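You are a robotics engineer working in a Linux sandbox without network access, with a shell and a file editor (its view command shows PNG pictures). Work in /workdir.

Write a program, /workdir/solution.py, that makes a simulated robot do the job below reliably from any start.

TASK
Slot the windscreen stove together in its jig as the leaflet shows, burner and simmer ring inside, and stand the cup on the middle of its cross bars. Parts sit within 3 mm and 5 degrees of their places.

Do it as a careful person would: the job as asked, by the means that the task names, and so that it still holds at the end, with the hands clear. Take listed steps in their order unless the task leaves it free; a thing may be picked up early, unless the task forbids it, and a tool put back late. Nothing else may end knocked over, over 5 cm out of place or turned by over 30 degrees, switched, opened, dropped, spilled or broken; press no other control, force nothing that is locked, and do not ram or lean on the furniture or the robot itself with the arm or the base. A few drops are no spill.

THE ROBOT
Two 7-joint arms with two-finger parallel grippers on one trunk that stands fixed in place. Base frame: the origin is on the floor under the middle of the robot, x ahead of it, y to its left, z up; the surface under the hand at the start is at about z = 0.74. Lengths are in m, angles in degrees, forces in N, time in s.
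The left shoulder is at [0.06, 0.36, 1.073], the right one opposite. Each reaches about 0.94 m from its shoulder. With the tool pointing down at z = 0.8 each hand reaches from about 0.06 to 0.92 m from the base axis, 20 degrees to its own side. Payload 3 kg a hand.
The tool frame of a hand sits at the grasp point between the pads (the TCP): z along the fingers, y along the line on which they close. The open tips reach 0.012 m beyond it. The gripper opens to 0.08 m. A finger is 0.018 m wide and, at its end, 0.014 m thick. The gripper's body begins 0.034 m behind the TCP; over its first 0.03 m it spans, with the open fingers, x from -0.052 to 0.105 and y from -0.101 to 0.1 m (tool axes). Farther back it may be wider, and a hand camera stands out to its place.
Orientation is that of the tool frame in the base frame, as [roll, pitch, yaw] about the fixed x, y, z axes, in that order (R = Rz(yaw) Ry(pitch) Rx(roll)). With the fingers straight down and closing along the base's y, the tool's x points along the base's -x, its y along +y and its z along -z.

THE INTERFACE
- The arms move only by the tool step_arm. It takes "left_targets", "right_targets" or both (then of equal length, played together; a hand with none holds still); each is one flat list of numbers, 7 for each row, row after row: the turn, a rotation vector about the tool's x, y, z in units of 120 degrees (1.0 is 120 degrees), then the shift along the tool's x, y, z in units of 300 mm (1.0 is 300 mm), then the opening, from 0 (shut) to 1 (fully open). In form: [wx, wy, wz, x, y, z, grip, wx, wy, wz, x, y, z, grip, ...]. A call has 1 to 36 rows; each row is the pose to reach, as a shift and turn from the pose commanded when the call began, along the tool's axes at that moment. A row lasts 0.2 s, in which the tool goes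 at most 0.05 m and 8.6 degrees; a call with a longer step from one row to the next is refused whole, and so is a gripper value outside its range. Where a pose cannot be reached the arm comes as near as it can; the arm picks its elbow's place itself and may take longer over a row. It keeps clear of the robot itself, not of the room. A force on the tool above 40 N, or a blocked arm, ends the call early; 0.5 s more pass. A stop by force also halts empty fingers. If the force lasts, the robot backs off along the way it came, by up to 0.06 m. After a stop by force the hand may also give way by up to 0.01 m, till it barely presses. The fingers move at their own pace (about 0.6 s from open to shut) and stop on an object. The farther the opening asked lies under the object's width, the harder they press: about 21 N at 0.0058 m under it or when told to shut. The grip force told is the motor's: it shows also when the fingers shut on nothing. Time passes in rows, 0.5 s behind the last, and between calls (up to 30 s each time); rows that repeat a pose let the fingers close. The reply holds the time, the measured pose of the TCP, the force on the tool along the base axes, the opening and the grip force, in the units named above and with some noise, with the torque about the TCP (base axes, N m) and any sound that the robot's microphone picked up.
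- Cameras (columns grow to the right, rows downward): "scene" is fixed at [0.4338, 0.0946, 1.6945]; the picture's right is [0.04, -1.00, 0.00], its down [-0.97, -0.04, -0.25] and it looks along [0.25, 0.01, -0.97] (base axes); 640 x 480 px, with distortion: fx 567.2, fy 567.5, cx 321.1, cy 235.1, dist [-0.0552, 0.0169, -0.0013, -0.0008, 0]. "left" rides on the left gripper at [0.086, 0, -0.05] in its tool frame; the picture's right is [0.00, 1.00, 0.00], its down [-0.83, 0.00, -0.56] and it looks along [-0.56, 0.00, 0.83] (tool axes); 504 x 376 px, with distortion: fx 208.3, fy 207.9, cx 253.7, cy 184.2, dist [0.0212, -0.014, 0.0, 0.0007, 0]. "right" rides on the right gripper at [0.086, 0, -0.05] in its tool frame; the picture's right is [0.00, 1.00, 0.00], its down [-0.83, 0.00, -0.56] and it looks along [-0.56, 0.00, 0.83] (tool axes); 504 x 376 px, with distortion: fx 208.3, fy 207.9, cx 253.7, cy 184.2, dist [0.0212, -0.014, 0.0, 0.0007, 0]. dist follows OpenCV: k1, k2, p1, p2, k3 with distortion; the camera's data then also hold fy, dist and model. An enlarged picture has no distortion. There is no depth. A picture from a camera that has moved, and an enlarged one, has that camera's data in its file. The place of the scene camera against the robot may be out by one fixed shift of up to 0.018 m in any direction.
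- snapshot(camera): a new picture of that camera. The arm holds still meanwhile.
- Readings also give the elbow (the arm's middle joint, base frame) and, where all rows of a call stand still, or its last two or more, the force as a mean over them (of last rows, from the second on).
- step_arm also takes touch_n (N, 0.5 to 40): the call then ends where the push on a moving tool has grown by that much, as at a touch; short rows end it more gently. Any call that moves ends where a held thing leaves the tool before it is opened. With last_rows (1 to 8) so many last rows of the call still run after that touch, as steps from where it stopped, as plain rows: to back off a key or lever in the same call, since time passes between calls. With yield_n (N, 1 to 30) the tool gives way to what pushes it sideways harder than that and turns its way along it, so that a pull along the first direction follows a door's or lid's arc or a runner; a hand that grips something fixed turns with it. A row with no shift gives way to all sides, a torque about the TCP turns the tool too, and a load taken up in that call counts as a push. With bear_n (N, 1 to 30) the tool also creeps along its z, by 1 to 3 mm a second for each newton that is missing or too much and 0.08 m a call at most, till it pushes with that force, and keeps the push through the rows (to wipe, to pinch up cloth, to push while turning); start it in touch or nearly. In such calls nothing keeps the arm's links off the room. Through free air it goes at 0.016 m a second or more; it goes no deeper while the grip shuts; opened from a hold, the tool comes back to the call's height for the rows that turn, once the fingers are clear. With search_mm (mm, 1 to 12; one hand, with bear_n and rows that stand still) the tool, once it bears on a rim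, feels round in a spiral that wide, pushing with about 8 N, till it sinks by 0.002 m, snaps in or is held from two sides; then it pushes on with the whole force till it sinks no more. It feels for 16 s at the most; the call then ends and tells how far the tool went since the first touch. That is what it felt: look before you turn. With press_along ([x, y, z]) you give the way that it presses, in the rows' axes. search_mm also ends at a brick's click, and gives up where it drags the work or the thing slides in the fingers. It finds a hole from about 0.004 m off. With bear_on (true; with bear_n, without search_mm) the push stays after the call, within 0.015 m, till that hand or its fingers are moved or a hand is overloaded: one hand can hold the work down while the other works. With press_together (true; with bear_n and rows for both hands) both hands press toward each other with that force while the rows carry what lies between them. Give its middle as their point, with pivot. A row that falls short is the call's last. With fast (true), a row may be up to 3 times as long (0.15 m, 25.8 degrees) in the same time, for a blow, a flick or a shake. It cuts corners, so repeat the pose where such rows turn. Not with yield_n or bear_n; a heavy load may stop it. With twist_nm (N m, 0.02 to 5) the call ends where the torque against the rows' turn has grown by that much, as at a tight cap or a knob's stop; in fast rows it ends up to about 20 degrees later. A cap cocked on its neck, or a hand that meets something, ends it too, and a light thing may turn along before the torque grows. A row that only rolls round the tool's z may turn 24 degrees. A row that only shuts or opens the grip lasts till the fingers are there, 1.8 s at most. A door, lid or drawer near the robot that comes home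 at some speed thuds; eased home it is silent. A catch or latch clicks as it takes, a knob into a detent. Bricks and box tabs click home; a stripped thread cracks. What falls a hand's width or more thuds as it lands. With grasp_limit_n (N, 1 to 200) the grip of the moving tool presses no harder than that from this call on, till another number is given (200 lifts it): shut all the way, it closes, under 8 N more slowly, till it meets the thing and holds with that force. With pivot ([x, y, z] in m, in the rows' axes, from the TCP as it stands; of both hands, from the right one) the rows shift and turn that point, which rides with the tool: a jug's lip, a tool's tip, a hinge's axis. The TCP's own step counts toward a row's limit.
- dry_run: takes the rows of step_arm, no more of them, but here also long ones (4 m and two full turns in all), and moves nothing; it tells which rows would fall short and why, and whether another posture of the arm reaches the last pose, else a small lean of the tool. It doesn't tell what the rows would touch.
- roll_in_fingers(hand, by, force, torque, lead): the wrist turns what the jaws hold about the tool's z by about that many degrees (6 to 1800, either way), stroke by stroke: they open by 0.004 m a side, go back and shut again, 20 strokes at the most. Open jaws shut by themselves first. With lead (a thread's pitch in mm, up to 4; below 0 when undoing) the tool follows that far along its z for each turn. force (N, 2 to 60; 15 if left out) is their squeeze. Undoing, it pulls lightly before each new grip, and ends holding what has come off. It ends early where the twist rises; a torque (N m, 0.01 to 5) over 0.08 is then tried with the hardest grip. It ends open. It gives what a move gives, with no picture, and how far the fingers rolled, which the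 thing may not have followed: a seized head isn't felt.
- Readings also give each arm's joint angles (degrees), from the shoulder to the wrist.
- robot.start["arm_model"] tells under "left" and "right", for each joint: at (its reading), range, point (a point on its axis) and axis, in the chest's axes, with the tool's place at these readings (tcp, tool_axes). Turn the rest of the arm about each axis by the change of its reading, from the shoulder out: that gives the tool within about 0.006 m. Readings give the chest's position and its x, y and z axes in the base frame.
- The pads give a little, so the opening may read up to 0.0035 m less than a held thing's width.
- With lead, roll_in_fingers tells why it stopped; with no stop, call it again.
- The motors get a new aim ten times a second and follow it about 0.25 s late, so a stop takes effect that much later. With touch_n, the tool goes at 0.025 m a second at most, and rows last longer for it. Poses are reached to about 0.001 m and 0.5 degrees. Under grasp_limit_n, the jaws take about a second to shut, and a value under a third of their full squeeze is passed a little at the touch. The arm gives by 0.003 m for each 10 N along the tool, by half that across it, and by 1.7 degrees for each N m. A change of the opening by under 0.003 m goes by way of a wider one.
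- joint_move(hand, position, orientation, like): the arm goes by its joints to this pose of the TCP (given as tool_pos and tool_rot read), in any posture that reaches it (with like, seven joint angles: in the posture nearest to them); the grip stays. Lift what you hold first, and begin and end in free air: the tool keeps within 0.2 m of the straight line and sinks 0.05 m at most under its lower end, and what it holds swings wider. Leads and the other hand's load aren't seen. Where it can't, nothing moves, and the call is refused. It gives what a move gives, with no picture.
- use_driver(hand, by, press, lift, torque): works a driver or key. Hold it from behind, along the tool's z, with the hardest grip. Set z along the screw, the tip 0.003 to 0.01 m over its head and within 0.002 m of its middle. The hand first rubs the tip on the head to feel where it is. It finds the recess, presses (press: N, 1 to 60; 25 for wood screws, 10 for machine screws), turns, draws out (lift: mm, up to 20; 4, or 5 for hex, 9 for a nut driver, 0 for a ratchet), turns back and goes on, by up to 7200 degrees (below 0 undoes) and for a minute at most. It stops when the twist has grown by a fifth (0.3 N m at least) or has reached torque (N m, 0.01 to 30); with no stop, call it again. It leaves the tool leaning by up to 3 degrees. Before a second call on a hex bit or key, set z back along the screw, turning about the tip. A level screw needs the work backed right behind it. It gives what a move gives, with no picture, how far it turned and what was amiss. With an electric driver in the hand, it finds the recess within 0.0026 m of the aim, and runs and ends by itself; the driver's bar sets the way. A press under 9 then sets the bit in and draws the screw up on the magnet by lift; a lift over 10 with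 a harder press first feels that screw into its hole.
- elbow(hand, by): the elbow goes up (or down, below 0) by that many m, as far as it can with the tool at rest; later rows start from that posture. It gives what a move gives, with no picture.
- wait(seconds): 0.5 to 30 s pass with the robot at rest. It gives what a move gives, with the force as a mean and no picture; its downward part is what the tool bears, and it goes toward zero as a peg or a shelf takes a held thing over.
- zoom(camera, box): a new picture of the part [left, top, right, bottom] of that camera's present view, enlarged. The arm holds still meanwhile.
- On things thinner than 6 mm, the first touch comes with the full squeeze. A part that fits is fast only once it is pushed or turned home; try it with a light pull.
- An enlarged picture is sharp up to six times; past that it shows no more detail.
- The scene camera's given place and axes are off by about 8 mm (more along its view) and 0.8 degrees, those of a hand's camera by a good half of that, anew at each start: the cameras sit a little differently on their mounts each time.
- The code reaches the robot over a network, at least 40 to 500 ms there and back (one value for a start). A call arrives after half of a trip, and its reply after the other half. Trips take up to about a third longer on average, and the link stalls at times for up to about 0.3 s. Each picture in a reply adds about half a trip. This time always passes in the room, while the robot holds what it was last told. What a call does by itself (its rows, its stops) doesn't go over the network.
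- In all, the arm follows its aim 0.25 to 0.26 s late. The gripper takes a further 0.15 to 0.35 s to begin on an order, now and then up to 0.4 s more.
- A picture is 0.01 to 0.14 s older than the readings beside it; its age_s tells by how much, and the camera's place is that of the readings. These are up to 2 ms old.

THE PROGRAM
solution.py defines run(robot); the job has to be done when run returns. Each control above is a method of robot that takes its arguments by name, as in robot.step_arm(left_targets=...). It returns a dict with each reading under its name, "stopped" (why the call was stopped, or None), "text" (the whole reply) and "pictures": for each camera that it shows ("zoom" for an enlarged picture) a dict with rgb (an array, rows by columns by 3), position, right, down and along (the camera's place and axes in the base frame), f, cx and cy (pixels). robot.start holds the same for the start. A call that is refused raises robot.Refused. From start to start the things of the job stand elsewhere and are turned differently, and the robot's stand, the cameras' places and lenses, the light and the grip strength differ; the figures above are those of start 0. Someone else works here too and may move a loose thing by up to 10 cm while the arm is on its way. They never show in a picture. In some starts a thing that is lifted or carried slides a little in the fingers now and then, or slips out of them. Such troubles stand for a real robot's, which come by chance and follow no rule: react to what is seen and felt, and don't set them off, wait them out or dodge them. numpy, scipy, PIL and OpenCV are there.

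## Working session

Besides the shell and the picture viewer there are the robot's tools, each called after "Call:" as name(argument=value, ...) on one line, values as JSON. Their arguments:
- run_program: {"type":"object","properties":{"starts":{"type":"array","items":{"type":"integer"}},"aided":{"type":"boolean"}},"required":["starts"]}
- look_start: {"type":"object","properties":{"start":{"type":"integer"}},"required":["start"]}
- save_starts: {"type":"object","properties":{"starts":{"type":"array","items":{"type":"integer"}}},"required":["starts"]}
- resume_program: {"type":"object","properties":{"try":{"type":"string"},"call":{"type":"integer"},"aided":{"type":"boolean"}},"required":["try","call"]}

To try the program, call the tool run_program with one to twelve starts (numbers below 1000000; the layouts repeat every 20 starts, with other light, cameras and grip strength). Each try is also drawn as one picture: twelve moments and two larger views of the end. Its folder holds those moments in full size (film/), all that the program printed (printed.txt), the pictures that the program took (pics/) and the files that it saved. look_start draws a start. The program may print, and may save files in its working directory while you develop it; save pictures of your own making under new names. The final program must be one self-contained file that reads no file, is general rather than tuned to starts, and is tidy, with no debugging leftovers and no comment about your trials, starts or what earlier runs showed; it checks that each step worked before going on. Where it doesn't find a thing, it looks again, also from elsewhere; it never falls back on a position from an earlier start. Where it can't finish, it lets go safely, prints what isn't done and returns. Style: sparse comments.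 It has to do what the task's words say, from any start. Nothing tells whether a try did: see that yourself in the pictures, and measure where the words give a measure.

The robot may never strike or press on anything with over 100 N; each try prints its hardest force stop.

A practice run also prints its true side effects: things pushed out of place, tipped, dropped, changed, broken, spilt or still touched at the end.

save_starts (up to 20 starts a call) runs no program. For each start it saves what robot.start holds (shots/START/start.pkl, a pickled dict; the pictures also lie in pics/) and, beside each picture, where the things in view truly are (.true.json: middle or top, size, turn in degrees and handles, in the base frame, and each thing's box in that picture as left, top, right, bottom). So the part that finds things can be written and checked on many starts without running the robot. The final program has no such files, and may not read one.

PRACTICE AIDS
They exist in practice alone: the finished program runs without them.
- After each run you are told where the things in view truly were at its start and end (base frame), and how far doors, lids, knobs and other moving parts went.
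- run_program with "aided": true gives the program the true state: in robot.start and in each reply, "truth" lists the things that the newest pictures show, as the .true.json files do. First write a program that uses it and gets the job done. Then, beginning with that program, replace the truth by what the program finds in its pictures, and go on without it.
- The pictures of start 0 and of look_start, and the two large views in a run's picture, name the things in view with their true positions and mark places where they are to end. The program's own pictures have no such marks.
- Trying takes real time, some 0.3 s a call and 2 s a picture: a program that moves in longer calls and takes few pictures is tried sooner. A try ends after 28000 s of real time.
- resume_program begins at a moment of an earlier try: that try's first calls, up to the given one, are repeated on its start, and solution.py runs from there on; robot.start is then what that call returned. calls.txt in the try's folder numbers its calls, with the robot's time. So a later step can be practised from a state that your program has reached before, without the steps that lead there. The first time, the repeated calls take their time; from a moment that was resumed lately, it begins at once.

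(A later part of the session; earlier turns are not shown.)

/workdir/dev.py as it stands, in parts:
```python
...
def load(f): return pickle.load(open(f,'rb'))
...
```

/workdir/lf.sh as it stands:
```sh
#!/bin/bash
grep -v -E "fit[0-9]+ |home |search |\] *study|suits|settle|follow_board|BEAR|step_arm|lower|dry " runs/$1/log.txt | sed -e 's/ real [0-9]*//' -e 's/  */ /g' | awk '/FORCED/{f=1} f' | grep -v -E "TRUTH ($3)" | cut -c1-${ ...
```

```bash
cd /workdir && awk '/^\[(26[3-9]|2[7-9][0-9]|3[0-9][0-9]|4[0-9][0-9])\]/' runs/033_start57/log.txt | grep -v -E "fit[0-9]+ |search |follow_board|\] *study|TRUTH"  | sed -e 's/ real [0-9]*//' -e 's/  */ /g' | cut -c1-235 | head -90
```

```text
[264] home left [-143.8 61. 134.7 157.4 -39.7 77.6 0.1]
[265] dry right hand would fall short: row 8, 9, 10 (row 8: joint 1 at its end (1 is at the shoulder); short by 0.011 m and 6.0 degrees; another posture of the arm reaches the last pose)
[266] home right [ 53.4 -79.8 -52.8 154.5 -52.1 95.6 13.6]
[267] choose -> right h-0 lean 8 span 2 n2 tip [-16.0 0.0 -28.0] z [0.1 0.0 -1.0] cost 2.7 room 16
[272] grip -> right width 1.7 of 2.0
[274] dry right hand would fall short: row 5 (row 5: joint 1 at its end (1 is at the shoulder); short by 0.051 m and 0.0 degrees; another posture of the arm reaches the last pose)
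[274] suits -> False
[274] hand_over t 576.3
[285] grip -> left width 1.7 of 2.0
[289] home right [ 53.4 -79.8 -52.8 154.5 -51.9 95.5 13.6]
[289] suits -> False
[289] hand_over t 612.6
[298] grip -> right width 1.8 of 2.0
[302] home left [-141.4 62.8 133.7 156.3 -40.6 80.1 1.5]
[303] dry right hand would fall short: row 2, 3, 4 (row 2: joint 1 at its end (1 is at the shoulder); short by 0.01 m and 1.0 degrees; another posture of the arm reaches the last pose)
[303] suits -> False
[303] hand_over t 637.7
[313] settle 2 [0.1 0.0 0.3 -0.1 -0.0 -0.2]
[314] grip -> left width 1.7 of 2.0
[318] home right [ 51.1 -76.2 -52.2 154.9 -50.3 92. 11.6]
[318] suits -> False
[318] hand_over t 671.5
[329] settle 3 [0.5 0.3 -0.5 -0.0 -0.1 0.2]
[330] grip -> right width 2.0 of 2.0
[334] home left [-140.7 64.2 133.5 157.2 -41.3 80.5 2.8]
[335] dry right hand would fall short: row 2, 3, 4 (row 2: joint 1 at its end (1 is at the shoulder); short by 0.028 m and 4.0 degrees; another posture of the arm reaches the last pose)
[335] suits -> False
[335] hand_over t 701.3
[347] settle 4 [0.3 0.5 -0.1 -0.1 -0.1 0.0]
[348] grip -> left width 1.6 of 2.0
[352] home right [ 50.3 -75.6 -52.6 155. -50.1 91.2 10.7]
[352] suits -> False
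[352] hand_over t 737.0
[361] grip -> right width 1.9 of 2.0
[365] home left [-141.1 63.4 133.9 156.4 -40.7 80.7 1.8]
[366] dry right hand would fall short: row 2, 3, 4 (row 2: joint 1 at its end (1 is at the shoulder); short by 0.028 m and 4.0 degrees; another posture of the arm reaches the last pose)
[366] suits -> False
[366] hand_over t 762.7
[376] settle 2 [-0.1 0.3 0.4 0.1 0.0 0.1]
[377] grip -> left width 1.8 of 2.0
[381] home right [ 49.4 -75. -51.9 155.3 -49.5 90.8 10.3]
[381] suits -> False
[381] hand_over t 795.3
[391] grip -> right width 1.9 of 2.0
[395] home left [-142.1 62.3 134.3 157. -40.2 79.1 1.2]
[396] dry right hand would fall short: row 2, 3, 4 (row 2: joint 1 at its end (1 is at the shoulder); short by 0.029 m and 5.0 degrees; another posture of the arm reaches the last pose)
[396] suits -> False
[396] hand_over t 822.3
[407] settle 3 [-0.1 0.2 0.1 -0.2 0.2 0.2]
[408] grip -> left width 1.7 of 2.0
[412] home right [ 49.3 -74.4 -52. 155.2 -49.3 90.3 9.8]
[412] suits -> False
[412] hand_over t 856.5
[422] grip -> right width 1.6 of 2.0
[426] home left [-141.4 63.6 134.4 156.7 -40.2 80.9 2. ]
[427] dry right hand would fall short: row 2, 3, 4 (row 2: joint 1 at its end (1 is at the shoulder); short by 0.029 m and 4.0 degrees; another posture of the arm reaches the last pose)
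[427] suits -> False
[427] hand_over t 883.6
[436] grip -> left width 1.9 of 2.0
[440] home right [ 48.9 -73.6 -51.5 155.2 -48.5 89.4 9.5]
[440] suits -> False
[440] hand_over t 913.9
[450] grip -> right width 1.8 of 2.0
[454] home left [-142.2 62.7 133.8 157. -41. 79.3 1.2]
[454] TROUBLE the second end wall does not go in [0.0798, 0.0018]
[454] recover second end wall t 940.6
[454] build_in second end wall t 940.6
[455] dry right hand would fall short: row 2, 3, 4 (row 2: joint 1 at its end (1 is at the shoulder); short by 0.028 m and 4.0 degrees; another posture of the arm reaches the last pose)
[455] suits -> False
[455] hand_over t 940.6
[464] grip -> left width 1.8 of 2.0
[468] home right [ 48.7 -72.5 -51.6 154.5 -48.5 89.2 8.8]
[468] suits -> False
[468] hand_over t 970.8
[477] grip -> right width 1.6 of 2.0
[481] home left [-142.5 62. 134.6 156.3 -39.5 79.7 0.6]
[482] dry right hand would fall short: row 2, 3, 4 (row 2: joint 1 at its end (1 is at the shoulder); short by 0.029 m and 4.0 degrees; another posture of the arm reaches the last pose)
[482] suits -> False
[482] hand_over t 996.4
[493] settle 3 [-0.7 0.2 -0.2 0.0 0.1 -0.1]
[494] grip -> left width 1.8 of 2.0
[498] home right [ 48.2 -72. -51.5 155.1 -48. 88.2 8.7]
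[498] suits -> False
[498] hand_over t 1031.0
```

```bash
cd /workdir && grep -h "home " runs/033_start57/log.txt | head -12 | sed 's/  */ /g'; echo; grep -h "home " runs/033_start26/log.txt | sed 's/  */ /g'; grep -c "another posture" runs/0{30,31,32,33}*/log.txt | grep -v ":0" | tr '\n' ' '; grep -h "another posture" runs/0{2,3}*/log.txt | grep -o -E "(left|right) hand|joint . at its end|stretched" | paste - - | sort | uniq -c; python3 -c "
import pickle
s=pickle.load(open('shots/0/start.pkl','rb'))
for k in ('left','right'):
  m=s['arm_model'][k]; print({a:m[a] for a in m})"
```

```text
[ 1] home right [ -2. -45.1 -12.2 159.9 -9.3 65. -26.7]
[ 10] home left [-40. -47.2 23.6 158.6 18.6 67.4 -50.9]
[ 59] home right [-40.1 -46.8 23. 159.3 18.3 66.2 -51.5]
[ 89] home right [-39.6 -47.4 23.5 159.6 18.7 66.4 -51. ]
[104] home left [-53.5 -52.4 36. 158.3 29.8 70.7 -60.3]
[123] home right [-21.2 -43.7 5.6 159.8 4.3 63.6 -39. ]
[151] home left [-137.8 66.8 132. 155.9 -43.5 83.9 4.5]
[168] home right [ 13.9 -48.9 -27.4 159.2 -21.8 67.7 -16.4]
[193] home right [ 13.2 -47.7 -26.7 159.3 -21. 67. -16.9]
[231] home left [-137.3 67.4 131.8 156.4 -43.6 83.9 5.4]
[235] home right [ 14.3 -49.1 -27.5 159. -22. 68.2 -16.1]
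[250] home left [-39.6 -46.6 22.8 159. 17.9 66.5 -51. ]

[ 1] home right [ -1. -44.6 -13.1 159.6 -10.1 64.7 -25.9]
[ 10] home left [-36.9 -46.6 20.9 159.2 16.3 66.1 -49. ]
[ 74] home right [-142.4 62.2 134.9 156.2 -39.6 79.8 0.7]
[128] home right [-141.8 61.8 134.2 156.2 -40.2 79.4 1.4]
[149] home left [-27.6 -44.9 12.2 159.8 9.2 64.7 -42.7]
[221] home left [-25.4 -44.6 10.1 159.7 7.8 64.4 -41.3]
[240] home right [-132.6 72.4 129.2 155.6 -47.6 88.6 8.8]
[291] home left [-24.9 -44.1 9.3 159.3 7.1 64.7 -41.2]
[295] home right [-43.8 -48.4 27. 158.4 21.3 68.4 -53.5]
runs/030_start44/log.txt:1 runs/030_start51/log.txt:95 runs/030_start56/log.txt:1 runs/031_start40/log.txt:2 runs/031_start49/log.txt:10 runs/032_start52/log.txt:1 runs/033_start57/log.txt:11       1 joint 7 at its end	left hand
      1 joint 7 at its end	right hand
      1 left hand	joint 1 at its end
     95 left hand	joint 3 at its end
      2 left hand	joint 7 at its end
      2 left hand	left hand
      1 left hand	stretched
     11 right hand	joint 1 at its end
      7 right hand	joint 7 at its end
      1 right hand	left hand
      1 right hand	right hand
      1 right hand	stretched
{'at': [1.06, -12.93, 1.35, 134.71, 0.35, 58.23, 2.22], 'range': [[-164.0, 164.0], [-99.0, 99.0], [-164.0, 164.0], [6.0, 174.0], [-164.0, 164.0], [-33.0, 179.0], [-209.0, 119.0]], 'point': [[0.06, 0.36, 0.0], [0.06, 0.36, 0.0], [-0.0107, 0.3613, 0.308], [0.0696, 0.3579, 0.3264], [0.4392, 0.3432, 0.1944], [0.4392, 0.3432, 0.1944], [0.5271, 0.3399, 0.0874]], 'axis': [[0.0, 0.0, -1.0], [0.0185, 0.9998, 0.0], [0.2238, -0.0041, -0.9746], [0.0415, 0.9991, 0.0053], [-0.8495, 0.0325, 0.5266], [0.0383, 0.9993, 0.0001], [0.0, -0.0001, 1.0]], 'slides': [False, False, False, False, False, False, False], 'tcp': [0.5271, 0.3399, -0.0126],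 'tool_axes': [[-1.0, -0.0004, 0.0], [-0.0004, 1.0, 0.0001], [0.0, 0.0001, -1.0]]}
{'at': [16.34, 9.81, 5.02, 106.61, -0.95, 63.62, 21.68], 'range': [[-164.0, 164.0], [-99.0, 99.0], [-164.0, 164.0], [6.0, 174.0], [-164.0, 164.0], [-33.0, 179.0], [-209.0, 119.0]], 'point': [[0.06, -0.36, 0.0], [0.06, -0.36, 0.0], [0.1116, -0.3449, 0.3114], [0.1873, -0.3151, 0.2974], [0.5415, -0.1756, 0.2007], [0.5415, -0.1756, 0.2007], [0.6233, -0.1431, 0.0937]], 'axis': [[0.0, 0.0, 1.0], [-0.2814, 0.9596, 0.0], [0.1634, 0.0479, 0.9854], [-0.363, 0.9317, 0.0149], [0.8324, 0.3314, -0.4443], [-0.3699, 0.9291, 0.0], [0.0001, 0.0, -1.0]], 'slides': [False, False, False, False, False, False, False], 'tcp': [0.6233, -0.1431, -0.0063], 'tool_axes': [[-1.0, -0.0004, -0.0001], [-0.0004, 1.0, 0.0], [0.0001, 0.0, -1.0]]}
```

```bash
cd /workdir && cat > solution.py <<'EOF'
def run(robot):
    r = robot.start
    for side in ('left', 'right'):
        print(side, r[side + '_joint angles'], r[side + '_tool_pos'], r[side + '_tool_rot'], r['t'], r[side + '_elbow'])
        try:
            q = robot.joint_move(hand=side, position=list(r[side + '_tool_pos']), orientation=list(r[side + '_tool_rot']), like=[-15, -44, 0, 160, 0, 63, -35])
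            print(q['text'])
        except robot.Refused as e:
            print('refused', e)
EOF
sed -n 262,270p runs/033_start57/calls.txt | cut -c1-150
```

```text
262 552.3 s step_arm
263 552.8 s zoom
264 557.9 s step_arm
265 558.4 s dry_run
266 562.1 s step_arm
267 562.6 s dry_run
268 566.7 s step_arm
269 567.2 s zoom
270 571.1 s step_arm
```

Call:
resume_program(try="033_start57", call=266)

```text
start 57: the program ran to its end; ended at 572 s after 2 calls; force stops 0; side effects: none; picture: runs/034_start57/film.png
truly, at the start (base frame, m): blue jet burner middle [0.589, 0.095, 0.762], turned 146.0 degrees; brass simmer ring middle [0.598, 0.007, 0.756], turned 56.0 degrees; silver side wall middle [0.805, 0.161, 0.784], turned 0.0 degrees; silver side wall middle [0.805, 0.211, 0.784], turned 0.0 degrees; black end wall middle [0.805, 0.259, 0.784], turned 0.0 degrees; black end wall middle [0.805, -0.081, 0.784], turned 0.0 degrees; brass cross bar middle [0.805, -0.13, 0.764], turned 0.0 degrees; red cross bar middle [0.805, -0.18, 0.764], turned 0.0 degrees; orange banded cup middle [0.859, -0.246, 0.777], turned 167.0 degrees; stove floor plate middle [0.745, 0.04, 0.76], turned -90.0 degrees; red lead middle [0.684, 0.46, 0.743]; slot stove project board middle [0.745, 0.04, 0.752], turned -90.0 degrees; red plug middle [0.802, 0.43, 0.746], turned -90.0 degrees
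truly, at the end (base frame, m): blue jet burner middle [0.745, 0.039, 0.77], turned 106.0 degrees; brass simmer ring middle [0.745, 0.04, 0.781], turned 4.0 degrees; silver side wall middle [0.745, -0.006, 0.787], turned 0.0 degrees; silver side wall middle [0.745, 0.086, 0.787], turned 0.0 degrees; black end wall middle [0.791, 0.04, 0.787], turned -90.0 degrees; black end wall middle [0.805, -0.081, 0.784], turned 0.0 degrees; brass cross bar middle [0.805, -0.13, 0.764], turned 0.0 degrees; red cross bar middle [0.805, -0.18, 0.764], turned 0.0 degrees; orange banded cup middle [0.859, -0.246, 0.777], turned 167.0 degrees; red lead middle [0.684, 0.46, 0.743]
left [-143.7, 61.0, 134.6, 157.3, -39.6, 77.7, 0.0] [0.3615, 0.4411, 1.0521] [179.9, 0.2, 160.1] 562.1 [-0.105, 0.5536, 1.2812]
t: 568.2
left_tool_pos: [0.3617, 0.4413, 1.0525]
left_tool_rot: [-179.9, 0.3, 160.2]
left_ft_force: [-0.5, -0.3, -0.2]
left_moment: [-0.01, 0.05, -0.02]
left_width: 0.0798
left_gripper_force: 0.1
left_joint angles: [-14.4, -43.2, -0.8, 160.2, -0.3, 62.8, -34.6]
left_elbow: [-0.0925, 0.3233, 1.3591]
right_tool_pos: [0.3579, -0.4414, 1.0587]
right_tool_rot: [-179.9, 0.0, -160.3]
right_ft_force: [0.6, -0.3, 0.0]
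right_moment: [-0.01, 0.01, -0.01]
right_width: 0.0795
right_gripper_force: 0.0
right_joint angles: [53.5, -79.8, -52.8, 154.4, -52.1, 95.6, 13.6]
right_elbow: [-0.0695, -0.6418, 1.1783]
chest position: [0.0002, 0.0002, 1.0728]
chest axes: [[1.0, 0.0, -0.0001], [0.0, 1.0, 0.0], [0.0001, 0.0, 1.0]]
right [53.4, -79.8, -52.8, 154.5, -52.1, 95.6, 13.6] [0.3575, -0.4417, 1.0585] [-179.8, 0.0, -160.4] 562.1 [-0.0695, -0.6418, 1.1783]
t: 571.3
left_tool_pos: [0.3617, 0.4413, 1.0525]
left_tool_rot: [-180.0, 0.3, 160.2]
left_ft_force: [0.0, 0.1, 0.2]
left_moment: [0.03, 0.02, 0.0]
left_width: 0.0798
left_gripper_force: 0.1
left_joint angles: [-14.4, -43.2, -0.7, 160.2, -0.3, 62.8, -34.6]
left_elbow: [-0.0903, 0.3218, 1.3593]
right_tool_pos: [0.3576, -0.4418, 1.0583]
right_tool_rot: [-179.8, -0.3, -160.5]
right_ft_force: [0.3, 0.3, 0.1]
right_moment: [-0.01, 0.02, -0.03]
right_width: 0.0795
right_gripper_force: 0.1
right_joint angles: [-14.5, -44.1, -0.7, 159.8, -0.8, 64.5, -34.1]
right_elbow: [-0.0923, -0.3211, 1.3557]
chest position: [0.0002, 0.0003, 1.0728]
chest axes: [[1.0, 0.0, 0.0], [0.0, 1.0, -0.0001], [0.0, 0.0001, 1.0]]
```

```bash
cd /workdir && ls && cat build.sh && cat src/d_arms.py
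```

```text
around.py
build.sh
core.py
dev.py
ed.py
exp1.py
exp2.py
fm.sh
geo.py
good_v1.py
good_v2.py
good_v3.py
lf.sh
lg.sh
lib0.py
mock.py
mont.py
pics
refit.py
runs
setb.py
shim.py
shots
showcalls.py
solution.py
src
src_v2
src_v3
src_v4a
src_v4b
start0
t1.py
t10.py
t11.py
t12.py
t13.py
t14.py
t15.py
t16.py
t17.py
t18.py
t19.py
t2.py
t20.py
t21.py
t22.py
t23.py
t24.py
t3.py
t4.py
t5.py
t6.py
t7.py
t8.py
t9.py
tmp
tp.py
tq.py
tr.py
ts.py
ts2.py
ts3.py
vis.py
#!/bin/bash
# build.sh [dev [DROPS [FROM [SEED [FAR [DRAGS]]]]]]
cd /workdir
cat src/[a-z]_*.py > core.py
if [ "$1" = dev ]; then (cat core.py; echo "DROPS, DROP_FROM, DROP_SEED, DROP_FAR, DRAGS = ${2:-0}, ${3:-[0,1,2,3,4,5,6,7,8]}, ${4:-0}, ${5:-0.8}, ${6:-[]}"; cat shim.py) > solution.py; else cp core.py solution.py; fi
# ---------------------------------------------------------------- arms

DOWN = frame(np.diag([-1.0, 1, -1]))
TIP, FULL_WIDTH = 12 * MM, 80 * MM
TRAVEL_Z = BOARD_Z + 0.175
HAND_BODY = [Box(-19, 19, -102, 102, -112, -34), Box(-52, -30, -18, 18, -82, -45), Box(73, 111, -16, 16, -84, -49),
             Box(19, 80, -8, 8, -99, -68), Box(-46, 46, -46, 46, -170, -110)]


def fingers(width):
    w = width / MM / 2
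    return [box for s in (-1, 1) for box in (Box(-9, 9, s * w, s * (w + 14), -6, 12),
                                             Box(-11, 11, s * (w + 4), s * (w + 26), -34, -6))]


@functools.lru_cache(64)
def hand_skin(width):
    return np.concatenate([box.skin(4 * MM) for box in fingers(width)] + [box.skin(7 * MM) for box in HAND_BODY])


def tool(p, heading, pitch=0.0):
    """The tool at p, its camera looking toward `heading`, its fingers leaning that way by `pitch`."""
    return shift(*p) @ turn(Z, heading) @ turn(Y, -pitch) @ DOWN


def viewpoint(point, heading, elevation, distance=0.25):
    """A tool pose at travel height or above from which the camera sees the point past the open fingers."""
    camera, sight = np.array([0.086, 0, -0.05]), turn(Y, -40)[:3, 2]
    T = tool(point, heading, 50 - elevation)
    lowest = (point[2] - TRAVEL_Z - T[2, :3] @ camera) / (T[2, :3] @ sight)
    return T @ shift(*-(camera + sight * max(distance, lowest)))


def lifted(T, z=TRAVEL_Z):
    return shift(z=z - T[2, 3]) @ T if T[2, 3] < z else T


class Link:
    """The robot with its latest readings."""

    def __init__(self, robot):
        self.robot, self.readings = robot, dict(robot.start)

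    def call(self, name, **arguments):
        try:
            reply = getattr(self.robot, name)(**arguments)
        except self.robot.Refused as refusal:
            raise Trouble(f'{name} was refused: {refusal}')
        if name != 'dry_run':
            self.readings.update(reply)
        return reply


class Arm:
    """One arm. `aim` is the best guess of the pose last commanded, from which rows count.

    `load` is the part that it holds, `held` that part's pose in the tool's frame and `span` its width in the fingers.
    """

    def __init__(self, link, side):
        self.link, self.side, self.sign = link, side, 1 if side == 'left' else -1
        start = link.robot.start
        chest = frame(np.array(start['chest axes']).T, start['chest position'])
        self.shoulder = apply(chest, start['arm_model'][side]['point'][1])
        self.aim, self.goal, self.opening = self.pose, self.pose, FULL_WIDTH
        self.lens = View(start['pictures'][side])
        self.mount = inv(self.pose) @ self.lens.T
        self.home = tool(self.shoulder * [1, 1, 0] + [0.3, 0.08 * self.sign, TRAVEL_Z + 0.13], -20 * self.sign)
        self.other = self.load = self.held = self.span = None

    def reading(self, name):
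        return np.array(self.link.readings[f'{self.side}_{name}'])

    @property
    def pose(self):
        return frame(Rot.from_euler('xyz', self.reading('tool_rot'), degrees=True).as_matrix(), self.reading('tool_pos'))

    @property
    def width(self):
        return float(self.reading('width'))

    @property
    def holding(self):
        return self.load is not None and max(0.4 * MM, 0.8 * self.span - 2 * MM) < self.width < self.span + 3 * MM

    def check_load(self):
        if not self.holding:
            raise Trouble(f'the {self.load.name} has slipped out of the fingers')

    def coordinates(self, T):
        """Position, lean and heading, the last one unwrapped about the middle of the wrist's range."""
        lean = swing(-Z, T[:3, 2])
        middle = bearing(T[:3, 3] - self.shoulder) - 45 * self.sign
        off = (bearing(-(inv(lean) @ T)[:3, 0]) - middle + 180) % 360 - 180
        return np.r_[T[:3, 3], untwist(lean)[3:5], middle + off], off

    def strain(self, T):
        """How awkward a pose is for this arm; infinite if it is out of reach."""
        z, out = T[:3, 2], unit((T[:3, 3] - self.shoulder) * [1, 1, 0])
        wrist = T[:3, 3] - 0.207 * z - 0.088 * unit(out - (out @ z) * z)
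        stretch, off = np.linalg.norm(wrist - self.shoulder), abs(self.coordinates(T)[1])
        if not 0.22 < stretch < 0.716 or off > 148:
            return np.inf
        return (max(stretch - 0.62, 0.32 - stretch, 0) / 0.07) ** 2 + (off / 130) ** 4

    def path(self, targets, step, angle=8.0):
        poses, last = [], self.aim
        for target in targets:
            a, b = self.coordinates(last)[0], self.coordinates(target)[0]
            turned = abs(b[5] - a[5]) + np.degrees(np.linalg.norm((b - a)[3:5]))
            rows = max(np.linalg.norm((b - a)[:3]) / step, turned / angle)
            if rows > 0.05 or target is targets[-1]:
                for c in np.linspace(a, b, int(rows) + 2)[1:]:
                    poses.append(twist(np.r_[c[:5], 0]) @ turn(Z, c[5]) @ DOWN)
                last = target
        return poses

    def rows(self, poses):
        scale = [np.radians(120)] * 3 + [0.3] * 3
        return {f'{self.side}_targets': [float(x) for T in poses for x in (
            *np.roll(untwist(inv(self.aim) @ T), 3) / scale, self.opening / FULL_WIDTH)]}

    def make_room(self, targets):
        """Sends the other arm home if it is in the way."""
        there = self.other.pose[:2, 3]
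        P = np.array([T[:2, 3] for T in [self.aim] + self.path(targets, 0.05, 360)])
        gaps = np.linalg.norm(P - there, axis=1)
        if np.min((P[:, 1] - there[1]) * self.sign) < 0.1 or gaps.min() < min(0.24, gaps[0] - 0.01):
            self.other.go_home()

    def reaches(self, *targets, alone=False):
        """Whether the arm can pass these poses, if need be once an empty arm has gone home."""
        if not alone:
            self.make_room(targets)
        verdict = self.link.call('dry_run', **self.rows(self.path(targets, 0.15, 30)[:36]))['text']
        hindered = self.other if 'other arm' in verdict else self
        if 'short' in verdict and not alone and hindered.load is None and hindered.goal is not hindered.home:
            hindered.go_home()
            return self.reaches(*targets, alone=True)
        return 'short' not in verdict

    def play(self, poses, **options):
        """Runs through the poses, a row each. Tells why it stopped early, if it did."""
        while poses:
            n = min(36, len(poses), *(i for i, T in enumerate(poses) if apart(self.aim, T)[1] > 165))
            reply = self.link.call('step_arm', **self.rows(poses[:n]), **options)
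            self.goal, poses = poses[n - 1], poses[n:]
            miss = untwist(inv(self.goal) @ self.pose)
            allowed = (3, 1.5) if 'out of reach' in reply['text'] else (12, 5)
            if reply['stopped'] or np.any(np.abs(miss) > np.repeat(allowed, 3) * MM_DEG):
                self.aim = self.goal = self.pose
                return reply['stopped'] or ('the other arm is in the way' if 'other arm' in reply['text'] else 'it fell short')
            self.aim = self.goal @ twist(0.5 * miss)
        return None

    def move(self, *targets, step=0.045, alone=False):
        poses = self.path(targets, step) + [targets[-1]]
        stopped = self.play(poses)
        if stopped and 'other arm' in stopped and not alone and self.other.load is None:
            self.other.go_home()
            done = np.argmin([np.dot(apart(self.aim, T), (1, 0.003)) for T in poses])
            stopped = self.play(self.path(poses[done:], step) + [targets[-1]])
        if stopped:
            raise Trouble(f'the {self.side} arm stopped: {stopped}')

    def feel(self, target, step=4 * MM, force=6, slack=2.5 * MM):
        """Moves slowly. A touch may end the way by no more than `slack` too early."""
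        stopped = self.play(self.path([target], step), touch_n=force)
        if stopped and apart(self.pose, target)[0] > slack:
            raise Trouble(f'the {self.side} hand met something: {stopped}')

    def settle(self, target, lever, within):
        """Aims again until the points of the tool in `lever` are that near where the target wants them."""
        for _ in range(4):
            if np.linalg.norm((apply(self.pose, lever) - apply(target, lever))[:, :2], axis=1).max() < within:
                break
            self.move(target, step=0.01)

    def travel(self, target, level=TRAVEL_Z, step=0.048, alone=False):
        """Up to a level, across and down."""
        if np.allclose(self.goal, target, atol=2e-3) and (self.load or abs(self.width - self.opening) < 0.01):
            return
        stops = [lifted(self.aim, level), lifted(target, level), target]
        if not alone:
            self.make_room(stops)
        self.move(*stops, step=step, alone=alone)

    def rise(self):
        """Goes straight up to travel height, as far as the arm can."""
        self.play(self.path([lifted(self.aim)], 0.03))

    def go_home(self):
        self.travel(self.home, alone=True)

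    def set_opening(self, opening):
        self.opening = float(np.clip(opening, 0, FULL_WIDTH))
        self.play([self.aim] * 2)

    def withdraw(self):
        """Lets go of anything, backs away along the fingers and goes home."""
        if apart(self.aim, self.home)[0] > 0.01:
            self.set_opening(self.width + 12 * MM)
            self.play(self.path([self.aim @ shift(z=-0.09)], 0.015))
            self.rise()
        self.opening = FULL_WIDTH
        self.go_home()

    def view(self, picture):
        view = View(picture, self.pose @ self.mount)
        view.arm, view.tool = self, self.pose
        view.hands = [(HAND_BODY[:1] + fingers(self.width), self.pose),
                      (HAND_BODY + fingers(self.other.width), self.other.pose)]
        return view

    def snapshot(self):
        return self.view(self.link.call('snapshot', camera=self.side)['pictures'][self.side])

    def look(self, point, radius):
        """An enlarged picture of what lies within the radius of a point."""
        q = apply(inv(self.pose @ self.mount), point)
        depth, size = max(q[2], 0.02), self.lens.size
        half = size * np.clip(radius * np.linalg.norm(q) / depth ** 2 * self.lens.f[1] / size[1], 1 / 12, 0.49)
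        middle = np.clip(q[:2] / depth * self.lens.f + self.lens.c, half, size - half)
        box = [int(round(x)) for x in (*(middle - half), *(middle + half))]
        return self.view(self.link.call('zoom', camera=self.side, box=box)['pictures']['zoom'])
```

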